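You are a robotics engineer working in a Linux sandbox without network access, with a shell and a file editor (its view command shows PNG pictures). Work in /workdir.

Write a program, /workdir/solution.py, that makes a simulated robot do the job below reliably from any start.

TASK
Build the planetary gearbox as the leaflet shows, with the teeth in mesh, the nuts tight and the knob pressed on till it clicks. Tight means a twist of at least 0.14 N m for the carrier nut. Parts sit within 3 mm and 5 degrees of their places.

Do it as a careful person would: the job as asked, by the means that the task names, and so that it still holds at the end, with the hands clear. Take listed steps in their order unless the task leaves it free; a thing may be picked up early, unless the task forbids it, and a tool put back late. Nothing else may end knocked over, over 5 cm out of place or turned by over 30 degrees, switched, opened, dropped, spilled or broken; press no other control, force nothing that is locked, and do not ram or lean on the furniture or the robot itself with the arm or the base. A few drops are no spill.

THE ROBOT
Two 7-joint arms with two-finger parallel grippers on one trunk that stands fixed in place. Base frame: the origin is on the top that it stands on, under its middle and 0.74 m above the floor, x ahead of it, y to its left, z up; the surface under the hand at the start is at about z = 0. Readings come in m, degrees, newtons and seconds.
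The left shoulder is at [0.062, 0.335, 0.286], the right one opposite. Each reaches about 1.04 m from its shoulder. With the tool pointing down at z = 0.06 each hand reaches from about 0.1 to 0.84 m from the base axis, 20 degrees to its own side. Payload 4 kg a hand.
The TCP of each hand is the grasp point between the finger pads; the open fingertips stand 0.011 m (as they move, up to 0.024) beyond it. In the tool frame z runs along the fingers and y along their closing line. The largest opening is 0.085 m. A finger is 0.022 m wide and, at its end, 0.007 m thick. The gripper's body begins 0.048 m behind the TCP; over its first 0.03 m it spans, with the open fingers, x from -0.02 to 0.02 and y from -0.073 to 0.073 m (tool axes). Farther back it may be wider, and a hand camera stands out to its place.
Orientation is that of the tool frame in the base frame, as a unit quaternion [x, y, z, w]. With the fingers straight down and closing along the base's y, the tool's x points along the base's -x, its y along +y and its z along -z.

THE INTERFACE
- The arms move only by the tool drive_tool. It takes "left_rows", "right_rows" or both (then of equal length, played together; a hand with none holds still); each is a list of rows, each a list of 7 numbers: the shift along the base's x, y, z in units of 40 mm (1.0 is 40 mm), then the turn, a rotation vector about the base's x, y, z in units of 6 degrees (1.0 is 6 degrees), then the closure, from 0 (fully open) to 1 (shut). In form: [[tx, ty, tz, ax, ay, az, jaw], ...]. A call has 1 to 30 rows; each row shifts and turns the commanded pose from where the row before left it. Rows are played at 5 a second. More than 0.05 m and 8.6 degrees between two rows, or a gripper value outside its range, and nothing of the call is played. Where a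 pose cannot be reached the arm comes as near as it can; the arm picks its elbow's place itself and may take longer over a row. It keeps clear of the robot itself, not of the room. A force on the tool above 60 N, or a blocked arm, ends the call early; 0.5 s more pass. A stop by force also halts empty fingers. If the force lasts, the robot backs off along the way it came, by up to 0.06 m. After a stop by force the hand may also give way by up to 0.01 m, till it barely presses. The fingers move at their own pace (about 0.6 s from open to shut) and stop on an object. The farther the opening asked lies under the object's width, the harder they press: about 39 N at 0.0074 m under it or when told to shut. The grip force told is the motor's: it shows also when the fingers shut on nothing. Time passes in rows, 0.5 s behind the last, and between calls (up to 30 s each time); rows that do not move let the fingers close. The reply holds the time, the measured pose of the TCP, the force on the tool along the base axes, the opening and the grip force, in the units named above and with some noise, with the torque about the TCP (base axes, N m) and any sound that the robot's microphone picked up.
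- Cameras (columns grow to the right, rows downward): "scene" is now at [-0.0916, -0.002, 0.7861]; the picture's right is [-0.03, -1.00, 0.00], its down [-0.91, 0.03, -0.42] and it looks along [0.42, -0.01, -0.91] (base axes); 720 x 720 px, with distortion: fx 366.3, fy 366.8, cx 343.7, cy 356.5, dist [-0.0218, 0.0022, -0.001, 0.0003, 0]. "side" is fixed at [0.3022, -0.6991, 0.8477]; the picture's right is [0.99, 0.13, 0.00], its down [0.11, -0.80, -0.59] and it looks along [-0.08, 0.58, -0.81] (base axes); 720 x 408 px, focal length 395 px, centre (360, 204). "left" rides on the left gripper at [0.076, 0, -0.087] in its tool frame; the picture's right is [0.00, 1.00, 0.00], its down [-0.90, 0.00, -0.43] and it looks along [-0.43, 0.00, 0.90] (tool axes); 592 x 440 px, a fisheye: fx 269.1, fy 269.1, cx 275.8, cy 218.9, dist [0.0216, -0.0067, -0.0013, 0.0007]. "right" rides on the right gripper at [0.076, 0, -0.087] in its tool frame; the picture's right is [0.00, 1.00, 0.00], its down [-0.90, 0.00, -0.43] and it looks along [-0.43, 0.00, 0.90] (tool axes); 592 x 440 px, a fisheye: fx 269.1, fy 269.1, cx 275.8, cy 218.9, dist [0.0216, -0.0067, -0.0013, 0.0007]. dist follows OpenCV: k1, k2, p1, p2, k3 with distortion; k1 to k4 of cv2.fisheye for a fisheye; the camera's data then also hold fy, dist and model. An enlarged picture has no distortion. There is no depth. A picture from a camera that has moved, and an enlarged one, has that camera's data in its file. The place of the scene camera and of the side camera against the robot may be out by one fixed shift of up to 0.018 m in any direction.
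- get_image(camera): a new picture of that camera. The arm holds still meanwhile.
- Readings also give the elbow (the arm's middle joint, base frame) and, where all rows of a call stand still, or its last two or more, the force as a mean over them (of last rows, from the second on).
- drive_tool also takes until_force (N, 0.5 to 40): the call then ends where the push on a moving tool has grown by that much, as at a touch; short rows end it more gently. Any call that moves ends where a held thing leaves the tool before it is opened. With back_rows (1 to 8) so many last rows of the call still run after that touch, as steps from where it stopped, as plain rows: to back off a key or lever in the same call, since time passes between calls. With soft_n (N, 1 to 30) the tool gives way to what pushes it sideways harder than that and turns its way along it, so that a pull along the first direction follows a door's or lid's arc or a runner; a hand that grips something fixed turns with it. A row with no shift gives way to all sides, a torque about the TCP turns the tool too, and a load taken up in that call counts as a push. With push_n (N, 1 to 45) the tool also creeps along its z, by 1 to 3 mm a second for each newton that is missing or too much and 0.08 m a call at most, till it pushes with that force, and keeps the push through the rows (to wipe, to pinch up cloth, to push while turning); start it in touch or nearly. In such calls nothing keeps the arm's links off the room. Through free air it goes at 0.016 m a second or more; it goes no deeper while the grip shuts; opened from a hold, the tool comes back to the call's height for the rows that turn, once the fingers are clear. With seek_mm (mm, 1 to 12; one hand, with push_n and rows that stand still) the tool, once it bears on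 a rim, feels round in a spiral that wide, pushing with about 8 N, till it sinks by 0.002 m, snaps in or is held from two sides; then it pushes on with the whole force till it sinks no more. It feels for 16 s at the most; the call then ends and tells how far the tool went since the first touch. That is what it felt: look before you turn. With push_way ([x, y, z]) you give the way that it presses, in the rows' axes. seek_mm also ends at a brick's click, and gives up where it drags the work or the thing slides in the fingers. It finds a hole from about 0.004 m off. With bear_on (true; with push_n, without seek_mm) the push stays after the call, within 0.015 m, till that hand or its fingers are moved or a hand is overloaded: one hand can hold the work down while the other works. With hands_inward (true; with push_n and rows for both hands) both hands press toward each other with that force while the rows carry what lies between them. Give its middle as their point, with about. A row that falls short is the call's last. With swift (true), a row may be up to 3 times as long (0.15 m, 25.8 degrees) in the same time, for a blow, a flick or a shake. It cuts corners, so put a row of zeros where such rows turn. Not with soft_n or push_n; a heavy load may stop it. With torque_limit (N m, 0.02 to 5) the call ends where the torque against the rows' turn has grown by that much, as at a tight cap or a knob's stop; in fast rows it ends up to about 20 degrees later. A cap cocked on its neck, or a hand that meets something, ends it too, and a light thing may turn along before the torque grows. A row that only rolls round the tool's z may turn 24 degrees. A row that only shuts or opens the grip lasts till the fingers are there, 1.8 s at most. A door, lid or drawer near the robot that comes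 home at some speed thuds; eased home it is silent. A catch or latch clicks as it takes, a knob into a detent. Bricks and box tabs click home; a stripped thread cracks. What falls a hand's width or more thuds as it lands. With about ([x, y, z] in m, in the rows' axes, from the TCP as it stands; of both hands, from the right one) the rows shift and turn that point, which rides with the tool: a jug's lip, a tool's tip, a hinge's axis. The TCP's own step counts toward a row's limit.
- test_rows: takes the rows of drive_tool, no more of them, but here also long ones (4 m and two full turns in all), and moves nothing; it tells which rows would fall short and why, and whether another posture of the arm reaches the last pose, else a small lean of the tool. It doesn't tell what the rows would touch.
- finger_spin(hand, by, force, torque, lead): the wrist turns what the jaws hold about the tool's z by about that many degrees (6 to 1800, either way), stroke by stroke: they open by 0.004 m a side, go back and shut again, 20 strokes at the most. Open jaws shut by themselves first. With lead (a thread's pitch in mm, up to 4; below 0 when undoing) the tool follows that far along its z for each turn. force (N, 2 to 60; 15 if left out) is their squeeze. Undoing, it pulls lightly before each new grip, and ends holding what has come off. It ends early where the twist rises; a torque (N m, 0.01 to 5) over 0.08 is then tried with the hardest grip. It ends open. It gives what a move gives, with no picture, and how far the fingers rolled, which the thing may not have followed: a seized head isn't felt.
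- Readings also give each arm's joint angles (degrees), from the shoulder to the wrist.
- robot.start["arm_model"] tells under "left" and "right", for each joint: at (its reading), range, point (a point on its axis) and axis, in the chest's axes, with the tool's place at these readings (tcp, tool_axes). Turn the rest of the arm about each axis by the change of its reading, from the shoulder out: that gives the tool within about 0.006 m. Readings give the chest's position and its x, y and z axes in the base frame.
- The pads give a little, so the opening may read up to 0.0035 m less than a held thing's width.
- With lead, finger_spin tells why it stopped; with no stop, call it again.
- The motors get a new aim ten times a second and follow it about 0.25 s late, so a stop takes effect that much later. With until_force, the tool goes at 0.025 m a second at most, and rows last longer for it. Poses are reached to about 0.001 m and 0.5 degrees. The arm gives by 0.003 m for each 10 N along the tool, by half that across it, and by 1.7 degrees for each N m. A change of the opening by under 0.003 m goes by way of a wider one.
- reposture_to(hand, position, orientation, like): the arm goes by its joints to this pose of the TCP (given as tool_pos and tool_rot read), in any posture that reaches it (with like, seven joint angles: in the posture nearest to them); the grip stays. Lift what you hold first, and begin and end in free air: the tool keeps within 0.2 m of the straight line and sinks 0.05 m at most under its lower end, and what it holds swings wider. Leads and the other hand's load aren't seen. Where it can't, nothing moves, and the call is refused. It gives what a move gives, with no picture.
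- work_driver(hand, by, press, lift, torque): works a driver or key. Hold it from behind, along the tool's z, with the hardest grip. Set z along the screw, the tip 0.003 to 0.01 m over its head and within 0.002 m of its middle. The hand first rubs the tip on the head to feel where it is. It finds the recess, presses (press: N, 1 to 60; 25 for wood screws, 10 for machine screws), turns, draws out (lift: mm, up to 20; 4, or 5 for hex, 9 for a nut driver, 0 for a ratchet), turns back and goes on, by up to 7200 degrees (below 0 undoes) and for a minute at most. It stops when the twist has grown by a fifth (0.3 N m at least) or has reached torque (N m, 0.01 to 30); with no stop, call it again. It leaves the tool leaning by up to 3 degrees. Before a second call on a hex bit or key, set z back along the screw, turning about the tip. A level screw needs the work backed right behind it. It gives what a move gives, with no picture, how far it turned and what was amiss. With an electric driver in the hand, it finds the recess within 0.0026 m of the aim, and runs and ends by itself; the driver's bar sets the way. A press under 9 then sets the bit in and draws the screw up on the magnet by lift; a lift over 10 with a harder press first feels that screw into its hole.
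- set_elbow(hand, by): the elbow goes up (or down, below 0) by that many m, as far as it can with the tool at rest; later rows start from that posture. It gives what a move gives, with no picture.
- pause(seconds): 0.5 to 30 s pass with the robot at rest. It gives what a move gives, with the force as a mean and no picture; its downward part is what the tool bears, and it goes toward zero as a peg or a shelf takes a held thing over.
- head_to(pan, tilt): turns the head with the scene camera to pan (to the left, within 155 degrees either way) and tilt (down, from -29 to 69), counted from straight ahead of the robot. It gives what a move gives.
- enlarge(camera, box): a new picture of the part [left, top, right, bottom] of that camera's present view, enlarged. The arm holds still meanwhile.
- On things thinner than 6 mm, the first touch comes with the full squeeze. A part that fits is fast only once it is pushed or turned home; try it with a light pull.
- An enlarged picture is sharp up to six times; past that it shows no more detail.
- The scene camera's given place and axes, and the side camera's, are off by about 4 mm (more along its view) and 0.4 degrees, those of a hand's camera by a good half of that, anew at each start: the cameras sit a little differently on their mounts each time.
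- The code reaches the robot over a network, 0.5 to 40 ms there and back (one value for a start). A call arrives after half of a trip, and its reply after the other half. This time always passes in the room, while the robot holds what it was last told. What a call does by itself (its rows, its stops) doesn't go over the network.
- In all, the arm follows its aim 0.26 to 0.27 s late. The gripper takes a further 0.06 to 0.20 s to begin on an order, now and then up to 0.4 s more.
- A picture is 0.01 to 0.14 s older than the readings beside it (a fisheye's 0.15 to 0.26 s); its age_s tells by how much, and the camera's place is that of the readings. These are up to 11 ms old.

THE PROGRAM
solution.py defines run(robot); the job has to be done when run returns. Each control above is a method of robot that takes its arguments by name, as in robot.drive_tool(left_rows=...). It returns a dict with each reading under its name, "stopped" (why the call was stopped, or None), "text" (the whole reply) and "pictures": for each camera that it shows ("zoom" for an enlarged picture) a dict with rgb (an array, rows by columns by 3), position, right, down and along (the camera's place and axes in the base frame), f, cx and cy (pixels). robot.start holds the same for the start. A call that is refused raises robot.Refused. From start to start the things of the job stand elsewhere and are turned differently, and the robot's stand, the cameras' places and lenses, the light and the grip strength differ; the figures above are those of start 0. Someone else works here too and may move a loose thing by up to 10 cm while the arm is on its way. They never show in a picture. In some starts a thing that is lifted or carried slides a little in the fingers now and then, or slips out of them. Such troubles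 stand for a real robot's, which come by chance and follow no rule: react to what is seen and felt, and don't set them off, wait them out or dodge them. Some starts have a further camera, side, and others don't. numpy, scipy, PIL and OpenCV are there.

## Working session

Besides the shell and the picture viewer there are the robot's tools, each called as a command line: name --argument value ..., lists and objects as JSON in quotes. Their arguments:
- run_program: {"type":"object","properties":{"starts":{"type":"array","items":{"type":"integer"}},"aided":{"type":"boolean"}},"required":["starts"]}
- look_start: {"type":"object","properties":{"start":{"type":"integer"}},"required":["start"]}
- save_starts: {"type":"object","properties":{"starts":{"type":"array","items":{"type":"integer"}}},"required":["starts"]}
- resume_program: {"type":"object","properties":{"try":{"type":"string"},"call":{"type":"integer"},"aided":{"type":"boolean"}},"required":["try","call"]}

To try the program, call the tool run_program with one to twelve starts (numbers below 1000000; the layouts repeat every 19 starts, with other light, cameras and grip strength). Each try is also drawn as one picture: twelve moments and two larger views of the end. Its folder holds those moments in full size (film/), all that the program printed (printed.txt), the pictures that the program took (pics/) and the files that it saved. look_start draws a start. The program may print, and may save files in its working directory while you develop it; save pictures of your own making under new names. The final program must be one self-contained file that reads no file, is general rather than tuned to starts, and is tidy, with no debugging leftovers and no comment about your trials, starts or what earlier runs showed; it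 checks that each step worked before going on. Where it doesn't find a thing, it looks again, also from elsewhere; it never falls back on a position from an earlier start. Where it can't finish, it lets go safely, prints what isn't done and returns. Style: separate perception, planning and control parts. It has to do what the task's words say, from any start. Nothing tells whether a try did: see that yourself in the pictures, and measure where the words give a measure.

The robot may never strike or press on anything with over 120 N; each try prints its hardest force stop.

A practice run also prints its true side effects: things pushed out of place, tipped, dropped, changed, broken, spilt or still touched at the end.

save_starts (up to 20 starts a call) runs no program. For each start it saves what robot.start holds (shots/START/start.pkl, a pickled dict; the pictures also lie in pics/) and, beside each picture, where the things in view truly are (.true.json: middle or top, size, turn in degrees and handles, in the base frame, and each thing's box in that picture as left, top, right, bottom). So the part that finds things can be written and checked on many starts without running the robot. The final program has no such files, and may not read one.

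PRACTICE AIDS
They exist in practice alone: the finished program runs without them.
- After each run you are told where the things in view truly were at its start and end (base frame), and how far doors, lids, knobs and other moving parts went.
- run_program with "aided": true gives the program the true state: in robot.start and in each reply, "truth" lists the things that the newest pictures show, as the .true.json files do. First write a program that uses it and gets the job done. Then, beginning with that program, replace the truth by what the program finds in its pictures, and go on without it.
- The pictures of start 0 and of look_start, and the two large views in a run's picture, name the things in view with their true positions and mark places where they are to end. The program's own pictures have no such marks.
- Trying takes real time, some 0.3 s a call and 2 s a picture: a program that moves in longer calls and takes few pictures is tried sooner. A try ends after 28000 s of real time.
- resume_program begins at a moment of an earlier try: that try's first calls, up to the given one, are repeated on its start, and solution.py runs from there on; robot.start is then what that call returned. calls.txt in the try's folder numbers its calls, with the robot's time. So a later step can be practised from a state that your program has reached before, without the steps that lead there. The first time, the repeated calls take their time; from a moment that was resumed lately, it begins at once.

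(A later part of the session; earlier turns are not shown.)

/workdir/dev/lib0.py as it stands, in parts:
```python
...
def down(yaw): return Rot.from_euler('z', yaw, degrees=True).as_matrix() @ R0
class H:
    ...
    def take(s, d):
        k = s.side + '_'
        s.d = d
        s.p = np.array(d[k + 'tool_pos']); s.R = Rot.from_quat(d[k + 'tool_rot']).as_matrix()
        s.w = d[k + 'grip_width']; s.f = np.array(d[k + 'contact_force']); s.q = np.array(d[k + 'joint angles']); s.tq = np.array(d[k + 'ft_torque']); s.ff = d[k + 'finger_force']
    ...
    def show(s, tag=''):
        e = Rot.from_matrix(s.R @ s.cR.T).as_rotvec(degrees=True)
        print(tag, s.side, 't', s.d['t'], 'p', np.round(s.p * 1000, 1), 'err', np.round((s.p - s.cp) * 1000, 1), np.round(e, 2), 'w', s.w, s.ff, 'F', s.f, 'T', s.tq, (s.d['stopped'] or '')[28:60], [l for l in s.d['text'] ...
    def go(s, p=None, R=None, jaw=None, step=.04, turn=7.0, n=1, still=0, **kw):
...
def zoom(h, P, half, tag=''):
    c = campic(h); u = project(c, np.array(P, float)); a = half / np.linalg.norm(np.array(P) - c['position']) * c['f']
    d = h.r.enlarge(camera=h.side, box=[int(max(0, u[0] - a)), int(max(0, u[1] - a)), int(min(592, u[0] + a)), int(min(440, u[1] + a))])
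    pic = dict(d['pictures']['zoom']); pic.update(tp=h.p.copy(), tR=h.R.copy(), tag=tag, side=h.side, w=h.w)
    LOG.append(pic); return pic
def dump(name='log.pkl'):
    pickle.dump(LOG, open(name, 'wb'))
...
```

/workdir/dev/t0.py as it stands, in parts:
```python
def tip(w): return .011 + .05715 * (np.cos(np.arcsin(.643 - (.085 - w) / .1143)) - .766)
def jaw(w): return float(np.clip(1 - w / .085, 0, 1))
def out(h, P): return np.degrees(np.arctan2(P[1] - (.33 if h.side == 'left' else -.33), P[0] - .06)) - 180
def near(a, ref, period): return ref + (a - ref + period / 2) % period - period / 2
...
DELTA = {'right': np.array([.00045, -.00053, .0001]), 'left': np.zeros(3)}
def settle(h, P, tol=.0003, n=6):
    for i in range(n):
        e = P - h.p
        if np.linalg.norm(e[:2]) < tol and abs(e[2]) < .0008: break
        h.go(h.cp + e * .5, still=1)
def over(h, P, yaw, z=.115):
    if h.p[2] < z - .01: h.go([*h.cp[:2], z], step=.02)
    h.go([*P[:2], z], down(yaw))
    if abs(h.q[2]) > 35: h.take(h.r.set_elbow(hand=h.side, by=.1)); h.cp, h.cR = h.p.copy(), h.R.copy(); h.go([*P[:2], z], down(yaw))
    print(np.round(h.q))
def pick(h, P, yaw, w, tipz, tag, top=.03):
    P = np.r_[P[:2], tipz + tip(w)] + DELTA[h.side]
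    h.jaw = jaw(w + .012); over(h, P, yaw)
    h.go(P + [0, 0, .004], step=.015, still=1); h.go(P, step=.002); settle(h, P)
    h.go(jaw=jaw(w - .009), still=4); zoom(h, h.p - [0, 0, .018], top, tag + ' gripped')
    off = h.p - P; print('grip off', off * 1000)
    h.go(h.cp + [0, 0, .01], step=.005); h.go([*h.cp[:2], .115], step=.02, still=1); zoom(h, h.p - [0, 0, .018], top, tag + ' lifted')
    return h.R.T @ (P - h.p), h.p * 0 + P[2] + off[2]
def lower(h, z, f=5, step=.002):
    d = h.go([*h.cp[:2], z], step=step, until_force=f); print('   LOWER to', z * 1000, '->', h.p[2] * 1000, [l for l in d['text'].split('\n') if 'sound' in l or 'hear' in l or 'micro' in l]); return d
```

resume_program --try "007_start0" --call 238 --aided true

```text
start 0: the program ran to its end; ended at 532 s after 96 calls; force stops 0; side effects: gb base is still touched; picture: runs/008_start0/film.png
truly, at the start (base frame, m): gearbox base middle [0.264, -0.051, 0.03], turned -91.0 degrees; ring gear middle [0.19, 0.18, 0.008], turned -95.0 degrees; ball bearing middle [0.225, -0.173, 0.016], turned -81.0 degrees; ball bearing middle [0.232, -0.216, 0.016], turned -81.0 degrees; ball bearing middle [0.239, -0.26, 0.016], turned -81.0 degrees; ball bearing middle [0.247, -0.303, 0.016], turned -81.0 degrees; ball bearing middle [0.254, -0.346, 0.016], turned -81.0 degrees; sun gear middle [0.359, -0.224, 0.024], turned -119.0 degrees; planet gear middle [0.228, 0.344, 0.011], turned -177.0 degrees; planet gear middle [0.319, 0.274, 0.011], turned -137.0 degrees; planet gear middle [0.101, 0.023, 0.011], turned 125.0 degrees; planet carrier middle [0.493, -0.444, 0.006], turned 179.0 degrees; carrier nut middle [0.397, 0.037, 0.007], turned 179.0 degrees; carrier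 nut middle [0.406, -0.412, 0.007], turned -98.0 degrees; carrier nut middle [0.412, -0.145, 0.007], turned 40.0 degrees; drive knob middle [0.362, -0.352, 0.009], turned -5.0 degrees
truly, at the end (base frame, m): gearbox base middle [0.265, -0.052, 0.03], turned -91.0 degrees; ring gear middle [0.264, -0.051, 0.021], turned -95.0 degrees; ball bearing middle [0.265, -0.051, 0.018], turned -71.0 degrees; ball bearing middle [0.301, -0.052, 0.018], turned -11.0 degrees; ball bearing middle [0.247, -0.02, 0.018], turned -70.0 degrees; ball bearing middle [0.246, -0.082, 0.018], turned -119.0 degrees; ball bearing middle [0.254, -0.347, 0.016], turned -81.0 degrees; sun gear middle [0.265, -0.051, 0.039], turned -78.0 degrees; planet gear middle [0.158, 0.352, 0.011], turned -175.0 degrees; planet gear middle [0.301, -0.052, 0.026], turned 154.0 degrees; planet gear middle [0.246, -0.082, 0.026], turned 150.0 degrees; planet carrier middle [0.479, -0.416, 0.006], turned 168.0 degrees; carrier nut middle [0.397, 0.037, 0.007], turned 179.0 degrees; carrier nut middle [0.406, -0.412, 0.007], turned -98.0 degrees; carrier nut middle [0.405, -0.113, 0.007], turned 36.0 degrees; drive knob middle [0.362, -0.352, 0.009], turned -5.0 degrees
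]
 right t 509.8 p [ 372.8 -331.   130.9] err [  72.3 -278.9    5.9] [-0.    0.26 -4.3 ] w 0.0105 0.1 F [ 0.4 -0.5  0.6] T [-0.02  0.01  0.  ]  []
[ 16.  17.  21. 126. -10.  39.  60.]
 right t 511.6 p [ 374.1 -330.7  101.7] err [  73.6 -278.6    8. ] [-0.05  0.36 -4.3 ] w 0.0105 0.0 F [ 0.6 -0.6  0. ] T [-0.01 -0.01  0.02]  []
 right t 513.7 p [ 338.8 -191.1   97.2] err [  75.1 -278.2    7.5] [-0.16  0.31 -4.3 ] w 0.0105 0.0 F [ 0.1 -0.2 -0.5] T [0.   0.01 0.  ]  []
 right t 515.3 p [ 317.2 -120.4   96.1] err [  72.7 -277.     8.1] [-0.16  0.31 -4.19] w 0.0105 0.1 F [-0.7  1.   0.8] T [-0.02  0.01 -0.01]  []
 right t 516.6 p [308.6 -87.   94.4] err [  72.4 -277.7    7.6] [-0.16  0.31 -4.19] w 0.0105 0.0 F [ 0.9 -0.4  0.1] T [-0.03  0.01 -0.02]  []
 right t 518.0 p [305.  -69.9  93.6] err [  72.9 -278.1    7.1] [-0.16  0.31 -4.3 ] w 0.0105 0.0 F [-0.7 -0.1  0.6] T [-0.02  0.   -0.01]  []
 right t 519.3 p [303.4 -61.3  93.3] err [  73.5 -278.3    6.7] [-0.05  0.36 -4.3 ] w 0.0105 0.1 F [ 0.4  0.4 -0.8] T [0.01 0.02 0.02]  []
 right t 520.7 p [301.4 -56.8  94.5] err [  73.  -278.4    7.7] [-0.05  0.36 -4.3 ] w 0.0105 0.0 F [ 0.  -0.6 -0.4] T [-0.01 -0.02 -0.06]  []
 right t 522.8 p [301.9 -56.8  83.2] err [  73.5 -278.4    8.5] [-0.05  0.36 -4.3 ] w 0.0105 0.1 F [-0.1  1.2  0.4] T [0.01 0.03 0.03] ): the force on the tool changed []
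   LOWER to 74.7331245000605 -> 83.2 []
spin right t 525.2 p [302.2 -56.7  83.7] err [0.3 0.1 0.5] [0. 0. 0.] w 0.0 31.2 F [0.2 0.3 1. ] T [0.01 0.03 0.01] nothing []
{'stopped': 'the jaws are shut, and hold nothing', 't': 525.2, 'fingers rolled': 0.0, 'strokes': 0} [ 61.2  28.3  17.6 119.9 -15.1  34.2  16.6]
[]
spin right t 527.3 p [302.3 -56.6  83.7] err [0.4 0.2 0.5] [0. 0. 0.] w 0.0 31.2 F [-0.9 -0.7  0.1] T [-0.01 -0.02  0.01] nothing []
{'stopped': 'the jaws are shut, and hold nothing', 't': 527.3, 'fingers rolled': 0.0, 'strokes': 0} [ 61.2  28.3  17.6 119.9 -15.1  34.2  16.6]
[]
spin right t 529.5 p [302.3 -56.6  83.7] err [0.4 0.2 0.5] [0. 0. 0.] w 0.0 31.1 F [-0.4  0.6 -0.3] T [0.02 0.   0.02] nothing []
{'stopped': 'the jaws are shut, and hold nothing', 't': 529.5, 'fingers rolled': 0.0, 'strokes': 0} [ 61.2  28.3  17.6 119.9 -15.1  34.2  16.6]
[]
spin right t 531.6 p [302.3 -56.6  83.7] err [0.4 0.2 0.5] [0. 0. 0.] w 0.0 31.2 F [-0.4  0.5 -0.1] T [0.03 0.03 0.03] nothing []
{'stopped': 'the jaws are shut, and hold nothing', 't': 531.6, 'fingers rolled': 0.0, 'strokes': 0} [ 61.2  28.3  17.6 119.9 -15.1  34.2  16.6]
[]
```

```bash
cd /workdir; ls; wc -l dev/*.py; ls runs
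```

```text
dev
pics
runs
shots
solution.py
start0
   22 dev/e1.py
   27 dev/e2.py
   31 dev/e3.py
   45 dev/e4.py
   29 dev/e5.py
   38 dev/k0.py
   64 dev/lib0.py
   14 dev/sheet.py
   28 dev/t0.py
   48 dev/v0.py
  346 total
002_start16
003_start0
004_start0
005_start0
006_start0
007_start0
008_start0
```

```bash
cd /workdir; cat dev/lib0.py dev/k0.py dev/t0.py dev/v0.py dev/e5.py
```

```text
import numpy as np, cv2, pickle, time
from scipy.spatial.transform import Rotation as Rot
R0 = np.diag([-1.0, 1.0, -1.0])
def down(yaw): return Rot.from_euler('z', yaw, degrees=True).as_matrix() @ R0
class H:
    def __init__(s, robot, side):
        s.r = robot; s.side = side; s.take(robot.start); s.jaw = 0.0 if s.w > .083 else 1 - s.w / .085
        s.cp, s.cR = s.p.copy(), s.R.copy()
    def take(s, d):
        k = s.side + '_'
        s.d = d
        s.p = np.array(d[k + 'tool_pos']); s.R = Rot.from_quat(d[k + 'tool_rot']).as_matrix()
        s.w = d[k + 'grip_width']; s.f = np.array(d[k + 'contact_force']); s.q = np.array(d[k + 'joint angles']); s.tq = np.array(d[k + 'ft_torque']); s.ff = d[k + 'finger_force']
    def rows(s, p, R, jaw, step=.04, turn=7.0, n=1):
        dp = np.asarray(p) - s.cp; rv = Rot.from_matrix(R @ s.cR.T).as_rotvec(degrees=True)
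        n = max(n, int(np.ceil(np.linalg.norm(dp) / step)), int(np.ceil(np.linalg.norm(rv) / turn)))
        if step > .006:
            n = int(np.ceil(n * 1.5)) + 1; w = np.sin(np.pi * (np.arange(n) + .5) / n); w /= w.sum()
        else: w = np.ones(n) / n
        return [[*(dp * k / .04), *(rv * k / 6), jaw] for k in w]
    def show(s, tag=''):
        e = Rot.from_matrix(s.R @ s.cR.T).as_rotvec(degrees=True)
        print(tag, s.side, 't', s.d['t'], 'p', np.round(s.p * 1000, 1), 'err', np.round((s.p - s.cp) * 1000, 1), np.round(e, 2), 'w', s.w, s.ff, 'F', s.f, 'T', s.tq, (s.d['stopped'] or '')[28:60], [l for l in s.d['text'].split('\n') if 'ound' in l or 'heard' in l])
    def go(s, p=None, R=None, jaw=None, step=.04, turn=7.0, n=1, still=0, **kw):
        p = s.cp if p is None else np.array(p, float); R = s.cR if R is None else R
        if jaw is not None: s.jaw = jaw
        rows = s.rows(p, R, s.jaw, step, turn, n) + [[0] * 6 + [s.jaw]] * still
        rows = [[float(x) for x in r] for r in rows]
        while rows:
            d = s.r.drive_tool(**{s.side + '_rows': rows[:30]}, **kw); rows = rows[30:]
            s.take(d)
            if d['stopped']: break
        s.cp, s.cR = p.copy(), R.copy()
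        s.show()
        if d['stopped']: s.cp, s.cR = s.p.copy(), s.R.copy()
        return d
def ray(pic, P):
    v = np.asarray(P) - pic['position']
    return np.stack([v @ pic['right'], v @ pic['down'], v @ pic['along']], -1)
def project(pic, P):
    v = ray(pic, P); x, y = v[..., 0] / v[..., 2], v[..., 1] / v[..., 2]
    m = pic.get('model')
    if m == 'fisheye':
        k = pic['dist']; r = np.hypot(v[..., 0], v[..., 1]) + 1e-12; t = np.arctan2(r, v[..., 2])
        s = t * (1 + k[0] * t**2 + k[1] * t**4 + k[2] * t**6 + k[3] * t**8) / r
        x, y = v[..., 0] * s, v[..., 1] * s
    elif m == 'radial':
        k1, k2, p1, p2, k3 = pic['dist']; r2 = x * x + y * y; g = 1 + k1 * r2 + k2 * r2**2 + k3 * r2**3
        x, y = x * g + 2 * p1 * x * y + p2 * (r2 + 2 * x * x), y * g + p1 * (r2 + 2 * y * y) + 2 * p2 * x * y
    return np.stack([pic['cx'] + pic['f'] * x, pic['cy'] + pic.get('fy', pic['f']) * y], -1)
LOG = []
def campic(h):
    ref = dict(h.r.start['pictures'][h.side]) if h.side in h.r.start.get('pictures', {}) else dict(f=269.1, cx=275.8, cy=218.9, model='fisheye', dist=[0.0216, -0.0067, -0.0013, 0.0007])
    ref['position'] = h.p + h.R @ [.076, 0, -.087]; ref['right'] = h.R @ [0, 1, 0]; ref['down'] = h.R @ [-.9027, 0, -.4302]; ref['along'] = h.R @ [-.4302, 0, .9027]
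    return ref
def zoom(h, P, half, tag=''):
    c = campic(h); u = project(c, np.array(P, float)); a = half / np.linalg.norm(np.array(P) - c['position']) * c['f']
    d = h.r.enlarge(camera=h.side, box=[int(max(0, u[0] - a)), int(max(0, u[1] - a)), int(min(592, u[0] + a)), int(min(440, u[1] + a))])
    pic = dict(d['pictures']['zoom']); pic.update(tp=h.p.copy(), tR=h.R.copy(), tag=tag, side=h.side, w=h.w)
    LOG.append(pic); return pic
def dump(name='log.pkl'):
    pickle.dump(LOG, open(name, 'wb'))
def things(robot, name):
    return [t for t in robot.start['truth'] if t['name'] == name]
def spin(axis, angle):
    return Rot.from_rotvec(np.multiply.outer(np.asarray(angle, float), np.asarray(axis, float))).as_matrix()
class Kin:
    def __init__(s, model, chest):
        pts = np.array(model['point']) + chest; ax = np.array(model['axis']); ax /= np.linalg.norm(ax, axis=1)[:, None]
        tcp = np.array(model['tcp']) + chest; Rt = np.array(model['tool_axes']).T
        for i, a in enumerate(np.radians(model['at'])):
            R = spin(ax[i], -a)
            pts[i+1:] = (pts[i+1:] - pts[i]) @ R.T + pts[i]; ax[i+1:] = ax[i+1:] @ R.T
            tcp = R @ (tcp - pts[i]) + pts[i]; Rt = R @ Rt
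        s.pts, s.ax, s.tcp, s.Rt = pts, ax, tcp, Rt
    def fk(s, q):
        R = np.eye(3); t = np.zeros(3); P = []; A = []
        for i, a in enumerate(np.radians(q)):
            P.append(R @ s.pts[i] + t); A.append(R @ s.ax[i])
            Ri = spin(s.ax[i], a); t = t + R @ (s.pts[i] - Ri @ s.pts[i]); R = R @ Ri
        return R @ s.tcp + t, R @ s.Rt, np.array(P), np.array(A)
    def ik(s, p, R, q0):
        q = np.array(q0, float); free = [0, 1, 3, 4, 5, 6]
        for _ in range(60):
            t, Rt, P, A = s.fk(q)
            e = np.r_[p - t, .3 * Rot.from_matrix(R @ Rt.T).as_rotvec()]
            if np.linalg.norm(e) < 1e-5: break
            J = np.vstack([np.cross(A, t - P).T, .3 * A.T])[:, free]
            dq = np.degrees(J.T @ np.linalg.solve(J @ J.T + 1e-4 * np.eye(6), e))
            q[free] += dq * min(1, 20 / np.abs(dq).max())
        return (q + 180) % 360 - 180
def posture(h, p, R):
    k = Kin(MODEL[h.side], np.array([0, 0, .2857]))
    sg = -1 if h.side == 'left' else 1
    d = np.asarray(p) - k.pts[0]
    return k.ik(np.array(p, float), R, [sg * np.degrees(np.arctan2(d[1], d[0])), 25, 0, 110, 0, 45, 0])
def repost(h, p, R):
    q = posture(h, p, R)
    d = h.r.reposture_to(hand=h.side, position=[float(x) for x in p], orientation=[float(x) for x in Rot.from_matrix(R).as_quat()], like=[float(x) for x in q])
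    h.take(d); h.cp, h.cR = np.array(p, float), R.copy(); h.show('rep'); print(np.round(q), h.q)
    return d
MODEL = {'left': {'at': [23.51, 37.44, -17.04, 53.6, 10.26, 90.19, 142.85], 'range': [[-175.0, 175.0], [-126.0, 126.0], [-175.0, 175.0], [2.0, 145.0], [-175.0, 175.0], [-117.0, 117.0], [-175.0, 175.0]], 'point': [[0.06, 0.33, -0.1283], [0.0621, 0.3349, 0.0], [0.182, 0.2897, 0.1671], [0.2955, 0.2337, 0.3352], [0.4578, 0.1028, 0.3371], [0.5421, 0.0387, 0.3374], [0.542, 0.0386, 0.1699]], 'axis': [[0.0, 0.0, -1.0], [0.399, 0.917, 0.0], [0.5575, -0.2426, 0.7939], [0.5948, 0.7839, -0.1782], [0.797, -0.604, 0.0033], [0.604, 0.797, 0.0], [0.0001, 0.0, -1.0]], 'slides': [False, False, False, False, False, False, False], 'tcp': [0.542, 0.0386, 0.0279], 'tool_axes': [[-1.0, 0.0001, -0.0001], [0.0001, 1.0, 0.0], [0.0001, 0.0, -1.0]]}, 'right': {'at': [47.61, 26.83, 74.97, 92.5, -26.21, 80.95, -149.95], 'range': [[-175.0, 175.0], [-126.0, 126.0], [-175.0, 175.0], [2.0, 145.0], [-175.0, 175.0], [-117.0, 117.0], [-175.0, 175.0]], 'point': [[0.06, -0.33, -0.1283], [0.064, -0.3336, 0.0], [0.1327, -0.2678, 0.1878], [0.1992, -0.1925, 0.3727], [0.3799, -0.2903, 0.3375], [0.4706, -0.3425, 0.321], [0.4709, -0.3424, 0.1535]], 'axis': [[0.0, 0.0, 1.0], [-0.7386, 0.6742, 0.0], [-0.3042, -0.3333, -0.8924], [0.3894, 0.8114, -0.4359], [-0.8553, 0.4942, 0.1559], [0.5004, 0.8658, 0.0004], [-0.0015, 0.0004, 1.0]], 'slides': [False, False, False, False, False, False, False], 'tcp': [0.4712, -0.3425, 0.0115], 'tool_axes': [[-1.0, -0.0005, -0.0015], [-0.0005, 1.0, -0.0004], [0.0015, -0.0004, -1.0]]}}
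def tip(w): return .011 + .05715 * (np.cos(np.arcsin(.643 - (.085 - w) / .1143)) - .766)
def jaw(w): return float(np.clip(1 - w / .085, 0, 1))
def out(h, P): return np.degrees(np.arctan2(P[1] - (.33 if h.side == 'left' else -.33), P[0] - .06)) - 180
def near(a, ref, period): return ref + (a - ref + period / 2) % period - period / 2
def delta(h):
    p = h.r.get_image(camera=h.side)['pictures'][h.side]
    h.delta = h.p - (p['position'] - h.R @ [.0758, 0, -.0867]); print('delta', h.delta * 1000)
DELTA = {'right': np.array([.00045, -.00053, .0001]), 'left': np.zeros(3)}
def settle(h, P, tol=.0003, n=6):
    for i in range(n):
        e = P - h.p
        if np.linalg.norm(e[:2]) < tol and abs(e[2]) < .0008: break
        h.go(h.cp + e * .5, still=1)
def over(h, P, yaw, z=.115):
    if h.p[2] < z - .01: h.go([*h.cp[:2], z], step=.02)
    h.go([*P[:2], z], down(yaw))
    if abs(h.q[2]) > 35: h.take(h.r.set_elbow(hand=h.side, by=.1)); h.cp, h.cR = h.p.copy(), h.R.copy(); h.go([*P[:2], z], down(yaw))
    print(np.round(h.q))
def pick(h, P, yaw, w, tipz, tag, top=.03):
    P = np.r_[P[:2], tipz + tip(w)] + DELTA[h.side]
    h.jaw = jaw(w + .012); over(h, P, yaw)
    h.go(P + [0, 0, .004], step=.015, still=1); h.go(P, step=.002); settle(h, P)
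    h.go(jaw=jaw(w - .009), still=4); zoom(h, h.p - [0, 0, .018], top, tag + ' gripped')
    off = h.p - P; print('grip off', off * 1000)
    h.go(h.cp + [0, 0, .01], step=.005); h.go([*h.cp[:2], .115], step=.02, still=1); zoom(h, h.p - [0, 0, .018], top, tag + ' lifted')
    return h.R.T @ (P - h.p), h.p * 0 + P[2] + off[2]
def lower(h, z, f=5, step=.002):
    d = h.go([*h.cp[:2], z], step=step, until_force=f); print('   LOWER to', z * 1000, '->', h.p[2] * 1000, [l for l in d['text'].split('\n') if 'sound' in l or 'hear' in l or 'micro' in l]); return d
import numpy as np, cv2, pickle
from scipy.spatial.transform import Rotation as Rot
from scipy.optimize import least_squares
from scipy.ndimage import gaussian_filter1d
np.set_printoptions(precision=3,suppress=True,linewidth=150)
class View:
    def __init__(s, pic, fix=np.zeros(6)):
        s.pic=pic; s.rgb=pic['rgb']; s.set(fix)
    def set(s, fix):
        p=s.pic; A=np.array([p['right'],p['down'],p['along']]).T
        U,_,V=np.linalg.svd(A); A=U@V
        s.o=np.array(p['position'])+A@fix[:3]; s.A=A@Rot.from_rotvec(fix[3:]).as_matrix()
    def project(s,P):
        p=s.pic; v=(np.asarray(P)-s.o)@s.A
        x,y=v[...,0]/v[...,2],v[...,1]/v[...,2]; m=p.get('model')
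        if m=='fisheye':
            k=p['dist']; r=np.hypot(v[...,0],v[...,1])+1e-12; t=np.arctan2(r,v[...,2])
            g=t*(1+k[0]*t**2+k[1]*t**4+k[2]*t**6+k[3]*t**8)/r; x,y=v[...,0]*g,v[...,1]*g
        elif m=='radial':
            k1,k2,p1,p2,k3=p['dist']; r2=x*x+y*y; g=1+k1*r2+k2*r2**2+k3*r2**3
            x,y=x*g+2*p1*x*y+p2*(r2+2*x*x),y*g+p1*(r2+2*y*y)+2*p2*x*y
        return np.stack([p['cx']+p['f']*x-HALF,p['cy']+p.get('fy',p['f'])*y-HALF],-1)
    def ray(s,uv):
        p=s.pic; uv=np.asarray(uv,float)+HALF
        return np.stack([(uv[...,0]-p['cx'])/p['f'],(uv[...,1]-p['cy'])/p.get('fy',p['f']),np.ones(uv.shape[:-1])],-1)@s.A.T
    def plane(s,uv,z):
        d=s.ray(uv); return s.o+d*((z-s.o[2])/d[...,2])[...,None]
    def sample(s,img,P):
        uv=s.project(P).astype(np.float32)
        return cv2.remap(img,uv[...,0],uv[...,1],cv2.INTER_LINEAR,borderMode=cv2.BORDER_CONSTANT,borderValue=np.nan if img.dtype==np.float32 else 0)
    def top(s,c,z,half,n=500):
        g=np.linspace(half,-half,n); X,Y=np.meshgrid(g,g,indexing='ij')
        return s.sample(s.rgb,np.stack([c[0]+X,c[1]+Y,0*X+z],-1))
HALF=0.5
def edges(v,img,P,N,w,n=41):
    t=np.linspace(-w,w,n); prof=v.sample(img,P[:,None]+t[None,:,None]*N[:,None])
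    ok=np.isfinite(prof).all(1); g=-gaussian_filter1d(np.nan_to_num(prof),1.2,axis=1,order=1,mode='nearest')
    k=g[:,1:-1].argmax(1)+1; i=np.arange(len(P)); a,b,c=g[i,k-1],g[i,k],g[i,k+1]
    off=t[k]+(t[1]-t[0])*np.clip(.5*(a-c)/(a-2*b+c-1e-12),-1,1)
    return v.project(P+off[:,None]*N),b*ok
def draw(v,curves,scale=2):
    im=cv2.resize(v.rgb[...,::-1].copy(),None,fx=scale,fy=scale,interpolation=cv2.INTER_CUBIC)
    for c in curves:
        for u in (v.project(c)+.5)*scale-.5:
            if np.isfinite(u).all() and abs(u).max()<5000: cv2.circle(im,(int(round(u[0])),int(round(u[1]))),1,(255,255,0),-1)
    return im
def circ(c,r,z,n=40):
    a=np.linspace(0,2*np.pi,n,endpoint=False); return np.stack([c[0]+r*np.cos(a),c[1]+r*np.sin(a),0*a+z],-1)
def run(robot):
    print(list(robot.start)); 
    try: print(len(open('/workdir/NOTES.md').read()))
    except Exception as e: print(e)
    h = H(robot, 'right'); l = H(robot, 'left'); DELTA['left'] = np.array([.00048, 0, 0])
    B = np.array([.26405, -.0508, 0]); A = -1.3
    def u(a): return np.array([np.cos(np.radians(a)), np.sin(np.radians(a)), 0])
    def view(tag): h.jaw = 0; over(h, B, out(h, B), .135); h.go(still=2); zoom(h, B + [0, 0, .035], .06, tag)
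    robot.head_to(pan=0, tilt=65)
    S = np.array([.158, .352]); i = 1; z0 = .0125 + tip(.028)
    T = B + .036 * u(A + 120 * i); yaw = near(A + 120 * i, out(h, B), 180)
    pick(h, S, out(h, S), .028, .0125, 'planet', .04)
    P = T + DELTA['right']; over(h, P, yaw, .125); h.go([*P[:2], z0 + .064], step=.015); settle(h, np.r_[P[:2], z0 + .064])
    lower(h, z0 + .012, step=.003); zoom(h, h.p - [0, 0, .018], .04, 'planet down'); h.go(jaw=jaw(.033), still=3); view('planets')
    # carrier
    C = np.array([.4929, -.4443, 0]); a = near(-91.5, out(h, C) + 90, 120); g = .0146
    pick(h, C + g * u(a), a - 90, .058, .0015, 'carrier', .055); z0 = .0015 + tip(.058)
    b = near(A, out(h, B) + 90, 120); P = B + g * u(b) + DELTA['right']; over(h, P, b - 90, .125)
    h.go([*P[:2], z0 + .066], step=.015); settle(h, np.r_[P[:2], z0 + .066]); zoom(h, h.p - [0, 0, .018], .055, 'carrier over')
    lower(h, z0 + .036); zoom(h, h.p - [0, 0, .018], .055, 'carrier down'); h.go(jaw=jaw(.066), still=3); view('carrier placed')
    # nut
    N = np.array([.41125, -.14405, 0]); pick(h, N, out(h, N), .0195, .0065, 'nut', .025); z0 = .0065 + tip(.0195)
    P = B + .036 * u(A) + DELTA['right']; over(h, P, out(h, B), .125)
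    h.go([*P[:2], z0 + .063], step=.015); settle(h, np.r_[P[:2], z0 + .063]); lower(h, z0 + .044, 4); zoom(h, h.p - [0, 0, .018], .03, 'nut down')
    for k in range(4):
        d = robot.finger_spin(hand='right', by=720, lead=1.0, torque=.2); h.take(d); h.show('spin'); print({k: v for k, v in d.items() if k not in ('truth', 'pictures', 'text') and not k.startswith(('left_', 'right_', 'chest', 'head'))}, h.q)
        print([t for t in robot.get_image(camera='right')['truth'] if t['name'] == 'carrier nut' and t['centre'][2] > .03])
        zoom(h, h.p - [0, 0, .018], .03, 'nut spun')
    dump()
```

```bash
cd /workdir; head -c 5000 runs/008_start0/printed.txt; ls runs/008_start0; tail -30 runs/008_start0/calls.txt | cut -c1-200
```

```text
['stopped', 'text', 't', 'left_tool_pos', 'left_tool_rot', 'left_contact_force', 'left_mean force', 'left_ft_torque', 'left_grip_width', 'left_finger_force', 'left_joint angles', 'left_elbow', 'right_tool_pos', 'right_tool_rot', 'right_contact_force', 'right_mean force', 'right_ft_torque', 'right_grip_width', 'right_finger_force', 'right_joint angles', 'right_elbow', "right joints allow a turn about the tool's z of", 'chest position', 'chest axes', 'head pan, tilt', 'truth', 'pictures', 'arm_model']
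3124
 right t 393.2 p [177.7 273.4 116.8] err [ 19.2 -78.1   1.8] [-0.32  0.02 -4.16] w 0.0397 0.1 F [ 0.1 -0.3 -1. ] T [0.   0.01 0.01]  []
[ 72.  52. -16.  62.  13.  68.  -9.]
 right t 395.8 p [179.1 274.5  42.6] err [ 20.7 -77.    2.2] [-0.32  0.02 -4.16] w 0.0397 0.1 F [ 0.1 -0.4 -1. ] T [-0.01  0.02 -0.03]  []
 right t 396.9 p [179.  273.3  37.9] err [ 20.5 -78.2   1.5] [-0.32  0.02 -4.16] w 0.0397 0.0 F [-0.1  0.2 -0.2] T [0.03 0.   0.02]  []
 right t 397.9 p [176.5 282.7  38.2] err [  28.3 -107.9    2.6] [-0.32  0.02 -4.16] w 0.0397 0.1 F [-0.1 -1.2 -0.2] T [ 0.   -0.01  0.02]  []
 right t 398.6 p [176.6 282.7  38.4] err [  37.5 -142.2    3.7] [-0.32  0.02 -4.16] w 0.0397 0.0 F [ 0.1 -0.2  0.2] T [ 0.01  0.03 -0.03]  []
 right t 399.4 p [176.6 282.8  38.5] err [  46.5 -176.5    4.8] [-0.32  0.02 -4.16] w 0.0397 0.0 F [ 0.8 -0.1 -0.6] T [0.01 0.01 0.  ]  []
 right t 400.1 p [176.6 282.7  38.4] err [  55.6 -211.     5.8] [-0.32  0.02 -4.16] w 0.0397 0.1 F [ 0.1 -0.5 -0.7] T [ 0.03 -0.02  0.03]  []
 right t 400.9 p [176.6 282.7  38.4] err [  64.7 -245.3    6.8] [-0.32  0.02 -4.16] w 0.0397 0.0 F [-0.1  0.3 -0.1] T [ 0.02 -0.03 -0.01]  []
 right t 401.6 p [176.6 282.7  38.4] err [  73.8 -279.7    7.8] [-0.32  0.02 -4.16] w 0.0397 0.0 F [ 0.1  0.3 -0.1] T [0.01 0.   0.  ]  []
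 right t 404.0 p [176.6 282.7  38.3] err [  73.8 -279.7    7.7] [-0.32  0.02 -4.16] w 0.0189 0.1 F [-0.5 -0.3  0.6] T [0.01 0.02 0.  ]  []
grip off [ 18.15      -68.77        1.9251355]
 right t 405.0 p [175.4 283.4  48.5] err [  72.6 -279.     7.9] [-0.16  0.01 -4.16] w 0.0189 0.2 F [ 0.   0.2 -0.4] T [-0.02  0.   -0.02]  []
 right t 407.1 p [175.2 282.6 122.4] err [  72.4 -279.8    7.4] [-0.32  0.02 -4.16] w 0.0189 0.2 F [ 0.   0.1 -0.1] T [ 0.02  0.04 -0.03]  []
 right t 412.5 p [ 320.6 -299.2  131.2] err [  73.4 -279.4    6.2] [-0.16 -0.04 -4.2 ] w 0.0189 0.1 F [-0.1  0.3  0.8] T [ 0.   -0.02  0.01]  []
[-16.  13. -26. 133.  10.  35.  96.]
 right t 413.9 p [ 319.5 -298.2  108.6] err [  72.3 -278.4    8.3] [-0.31 -0.08 -4.2 ] w 0.0189 0.1 F [-0.3 -1.   0. ] T [ 0.   -0.02 -0.01]  []
 right t 416.0 p [ 283.6 -159.   102.6] err [  72.5 -278.5    6.5] [-0.22 -0.14 -4.11] w 0.0189 0.0 F [-0.5  0.2  0.5] T [0.   0.   0.02]  []
 right t 417.6 p [266.8 -88.7 102.6] err [  73.9 -277.8    7.7] [-0.22 -0.14 -4.11] w 0.0189 0.0 F [ 0.  -0.4 -0.6] T [-0.02 -0.01 -0.01]  []
 right t 418.9 p [255.6 -55.6 102.4] err [  72.5 -279.2    8.6] [-0.22 -0.14 -4.11] w 0.0189 0.1 F [0.2 0.1 0.7] T [0.01 0.03 0.03]  []
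 right t 420.3 p [252.2 -36.2 100.7] err [  73.3 -277.7    8. ] [-0.22 -0.14 -4.11] w 0.0189 0.0 F [-0.4  0.6 -0.6] T [ 0.   -0.02 -0.03]  []
 right t 421.6 p [249.9 -28.5  99.6] err [  73.5 -278.2    7.1] [-0.22 -0.14 -4.11] w 0.0189 0.0 F [ 0.1  0.4 -0.2] T [ 0.02 -0.01 -0.05]  []
 right t 423.0 p [249.  -24.3 101. ] err [  74.  -278.4    8.2] [-0.22 -0.14 -4.2 ] w 0.0189 0.1 F [-0.2  0.6  0.1] T [-0.01 -0.01 -0.01]  []
 right t 426.5 p [248.2 -23.7  55.7] err [  73.2 -277.8    7.4] [-0.22 -0.14 -4.2 ] w 0.0189 0.1 F [ 0.  -0.6 -0.1] T [-0.04  0.01  0.  ]  []
   LOWER to 48.27486450383754 -> 55.7 []
 right t 428.5 p [248.2 -23.7  55.6] err [  73.2 -277.8    7.3] [-0.22 -0.14 -4.2 ] w 0.0327 0.0 F [0.3 0.6 0. ] T [-0.02  0.   -0.02]  []
 right t 430.9 p [248.7 -24.2 142.4] err [  73.7 -278.3    7.4] [-0.22 -0.14 -4.11] w 0.0851 0.0 F [0.6 0.4 0.4] T [ 0.   -0.01  0.01]  []
 right t 434.6 p [ 337.3 -330.7  142.6] err [  73.2 -279.9    7.6] [ 0.05 -0.1  -4.04] w 0.0851 0.1 F [-0.4  0.   0.4] T [ 0.03 -0.04 -0.01]  []
[ -3.  11.  -3. 130.   1.  38.  49.]
 right t 436.2 p [ 337.2 -330.5  142.5] err [  73.1 -279.7    7.5] [ 0.    0.   -3.94] w 0.0851 0.1 F [ 0.4  0.1 -0.6] T [0.01 0.02 0.01]  []
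 right t 440.6 p [ 565.5 -737.4  121.2] err [  72.5 -278.     6.2] [ 0.23  0.34 -4.12] w 0.0699 0.1 F [0.2 0.6 0. ] T [0.03 0.04 0.01]  []
[-33.  56.  16.  51. -13.  75.  40.]
 right t 443.3 p [ 567.  -736.7   31.8] err [  74.  -277.3    6.8] [ 0.23  0.34 -4.12] w 0.0699 0.1 F [-0.4  0.4  0.3] T [-0.02  0.02  0.01]  []
 right t 444.2 p [ 567.1 -737.1   27.9] err [  74.1 -277.7    6.9] [ 0.23  0.34 -4.12] w 0.0699 0.1 F [-0.6 -0.2  0.3] T [0.01 0.01 0.02]  []
 right t 446.4 p [ 530.  -597.1   24.2] err [  74.1 -276.5    6.6] [ 0.12  0.34 -4.12] w 0.0699 0.0 F [-0.2  0.2  0.3] T [ 0.02  0.   -0.02]  []
 right t 448.0 p [ 511.5 -530.    24.9] err [  74.1 -278.3    8.9] [ 0.    0.11 -4.12] w 0.0699 0.0 F [ 0.4 -0.1 -0.3] T [0.02 0.01 0.01]  []
 right t 449.3 p [calls.txt
film
film.png
log.pkl
pics
printed.txt
solution.py
305 498.8 s drive_tool
306 500.2 s drive_tool
307 501.5 s drive_tool
308 503.9 s drive_tool
309 503.9 s enlarge
310 504.9 s drive_tool
311 507.4 s drive_tool
312 507.4 s enlarge
313 509.8 s drive_tool
314 511.6 s drive_tool
315 513.7 s drive_tool
316 515.3 s drive_tool
317 516.6 s drive_tool
318 518.0 s drive_tool
319 519.3 s drive_tool
320 520.7 s drive_tool
321 522.8 s drive_tool
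322 522.9 s enlarge
323 525.2 s finger_spin
324 525.2 s get_image
325 525.3 s enlarge
326 527.3 s finger_spin
327 527.4 s get_image
328 527.4 s enlarge
329 529.5 s finger_spin
330 529.5 s get_image
331 529.5 s enlarge
332 531.6 s finger_spin
333 531.6 s get_image
334 531.6 s enlarge
```

```bash
cd /workdir; python - <<'E'
s=open('dev/lib0.py').read()
s=s.replace("""        if d['stopped']: s.cp, s.cR = s.p.copy(), s.R.copy()
""","""        short = 'out of reach' in d['text'] or np.linalg.norm(s.p - s.cp) > .008
        if short: print('SHORT', d['text'].split('\\n')[:3])
        if d['stopped'] or short: s.cp, s.cR = s.p.copy(), s.R.copy()
""").replace("        s.show()\n        short","        if VERB: s.show()\n        short")
s=s.replace("R0 = np.diag","VERB = False\nR0 = np.diag")
open('dev/lib0.py','w').write(s)
E
cat > dev/e6.py <<'E'
def test(h, p, R):
    dp = np.array(p) - h.cp; rv = Rot.from_matrix(R @ h.cR.T).as_rotvec(degrees=True)
    d = h.r.test_rows(**{h.side + '_rows': [[*map(float, dp / .04), *map(float, rv / 6), 0.5]]}); print(np.round(p, 3), d['text'][:420].replace('\n', ' | '))
def run(robot):
    h = H(robot, 'right'); l = H(robot, 'left'); DELTA['left'] = np.array([.00048, 0, 0])
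    B = np.array([.26405, -.0508, 0]); A = -1.3
    def u(a): return np.array([np.cos(np.radians(a)), np.sin(np.radians(a)), 0])
    def view(tag): h.jaw = 0; over(h, B, out(h, B), .135); h.go(still=2); zoom(h, B + [0, 0, .035], .06, tag)
    robot.head_to(pan=0, tilt=65)
    S = np.array([.158, .352]); print(h.p, l.p, l.q)
    for p in ([.158, .352, .115], [.2, .352, .115], [.24, .352, .115], [.2, .3, .115]):
        for y in (out(h, S), out(h, S) + 90, out(h, S) - 90): test(h, p, down(y))
    # carrier
    C = np.array([.4929, -.4443, 0]); a = near(-91.5, out(h, C) + 90, 120); g = .0146
    pick(h, C + g * u(a), a - 90, .058, .0015, 'carrier', .055); z0 = .0015 + tip(.058); h.show('carrier')
    b = near(A, out(h, B) + 90, 120); P = B + g * u(b) + DELTA['right']; over(h, P, b - 90, .125)
    h.go([*P[:2], z0 + .066], step=.015); settle(h, np.r_[P[:2], z0 + .066]); zoom(h, h.p - [0, 0, .018], .055, 'carrier over')
    lower(h, z0 + .036); h.show('down'); zoom(h, h.p - [0, 0, .018], .055, 'carrier down'); h.go(jaw=jaw(.066), still=3); view('carrier placed')
    # nut
    N = np.array([.41125, -.14405, 0]); pick(h, N, out(h, N), .0195, .0065, 'nut', .025); z0 = .0065 + tip(.0195); h.show('nut')
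    P = B + .036 * u(A) + DELTA['right']; over(h, P, out(h, B), .125)
    h.go([*P[:2], z0 + .063], step=.015); settle(h, np.r_[P[:2], z0 + .063]); lower(h, z0 + .044, 4); h.show('down'); zoom(h, h.p - [0, 0, .018], .03, 'nut down')
    for k in range(4):
        d = robot.finger_spin(hand='right', by=1080, lead=1.0, torque=.2); h.take(d); h.show('spin'); print({k: v for k, v in d.items() if k not in ('truth', 'pictures', 'text') and not k.startswith(('left_', 'right_', 'chest', 'head'))}, h.q)
        print([t for t in robot.get_image(camera='right')['truth'] if t['name'] == 'carrier nut' and t['centre'][2] > .03])
        zoom(h, h.p - [0, 0, .018], .03, 'nut spun')
    dump()
E
cat dev/lib0.py dev/k0.py dev/t0.py dev/e6.py > solution.py
```

```text
(no output)
```

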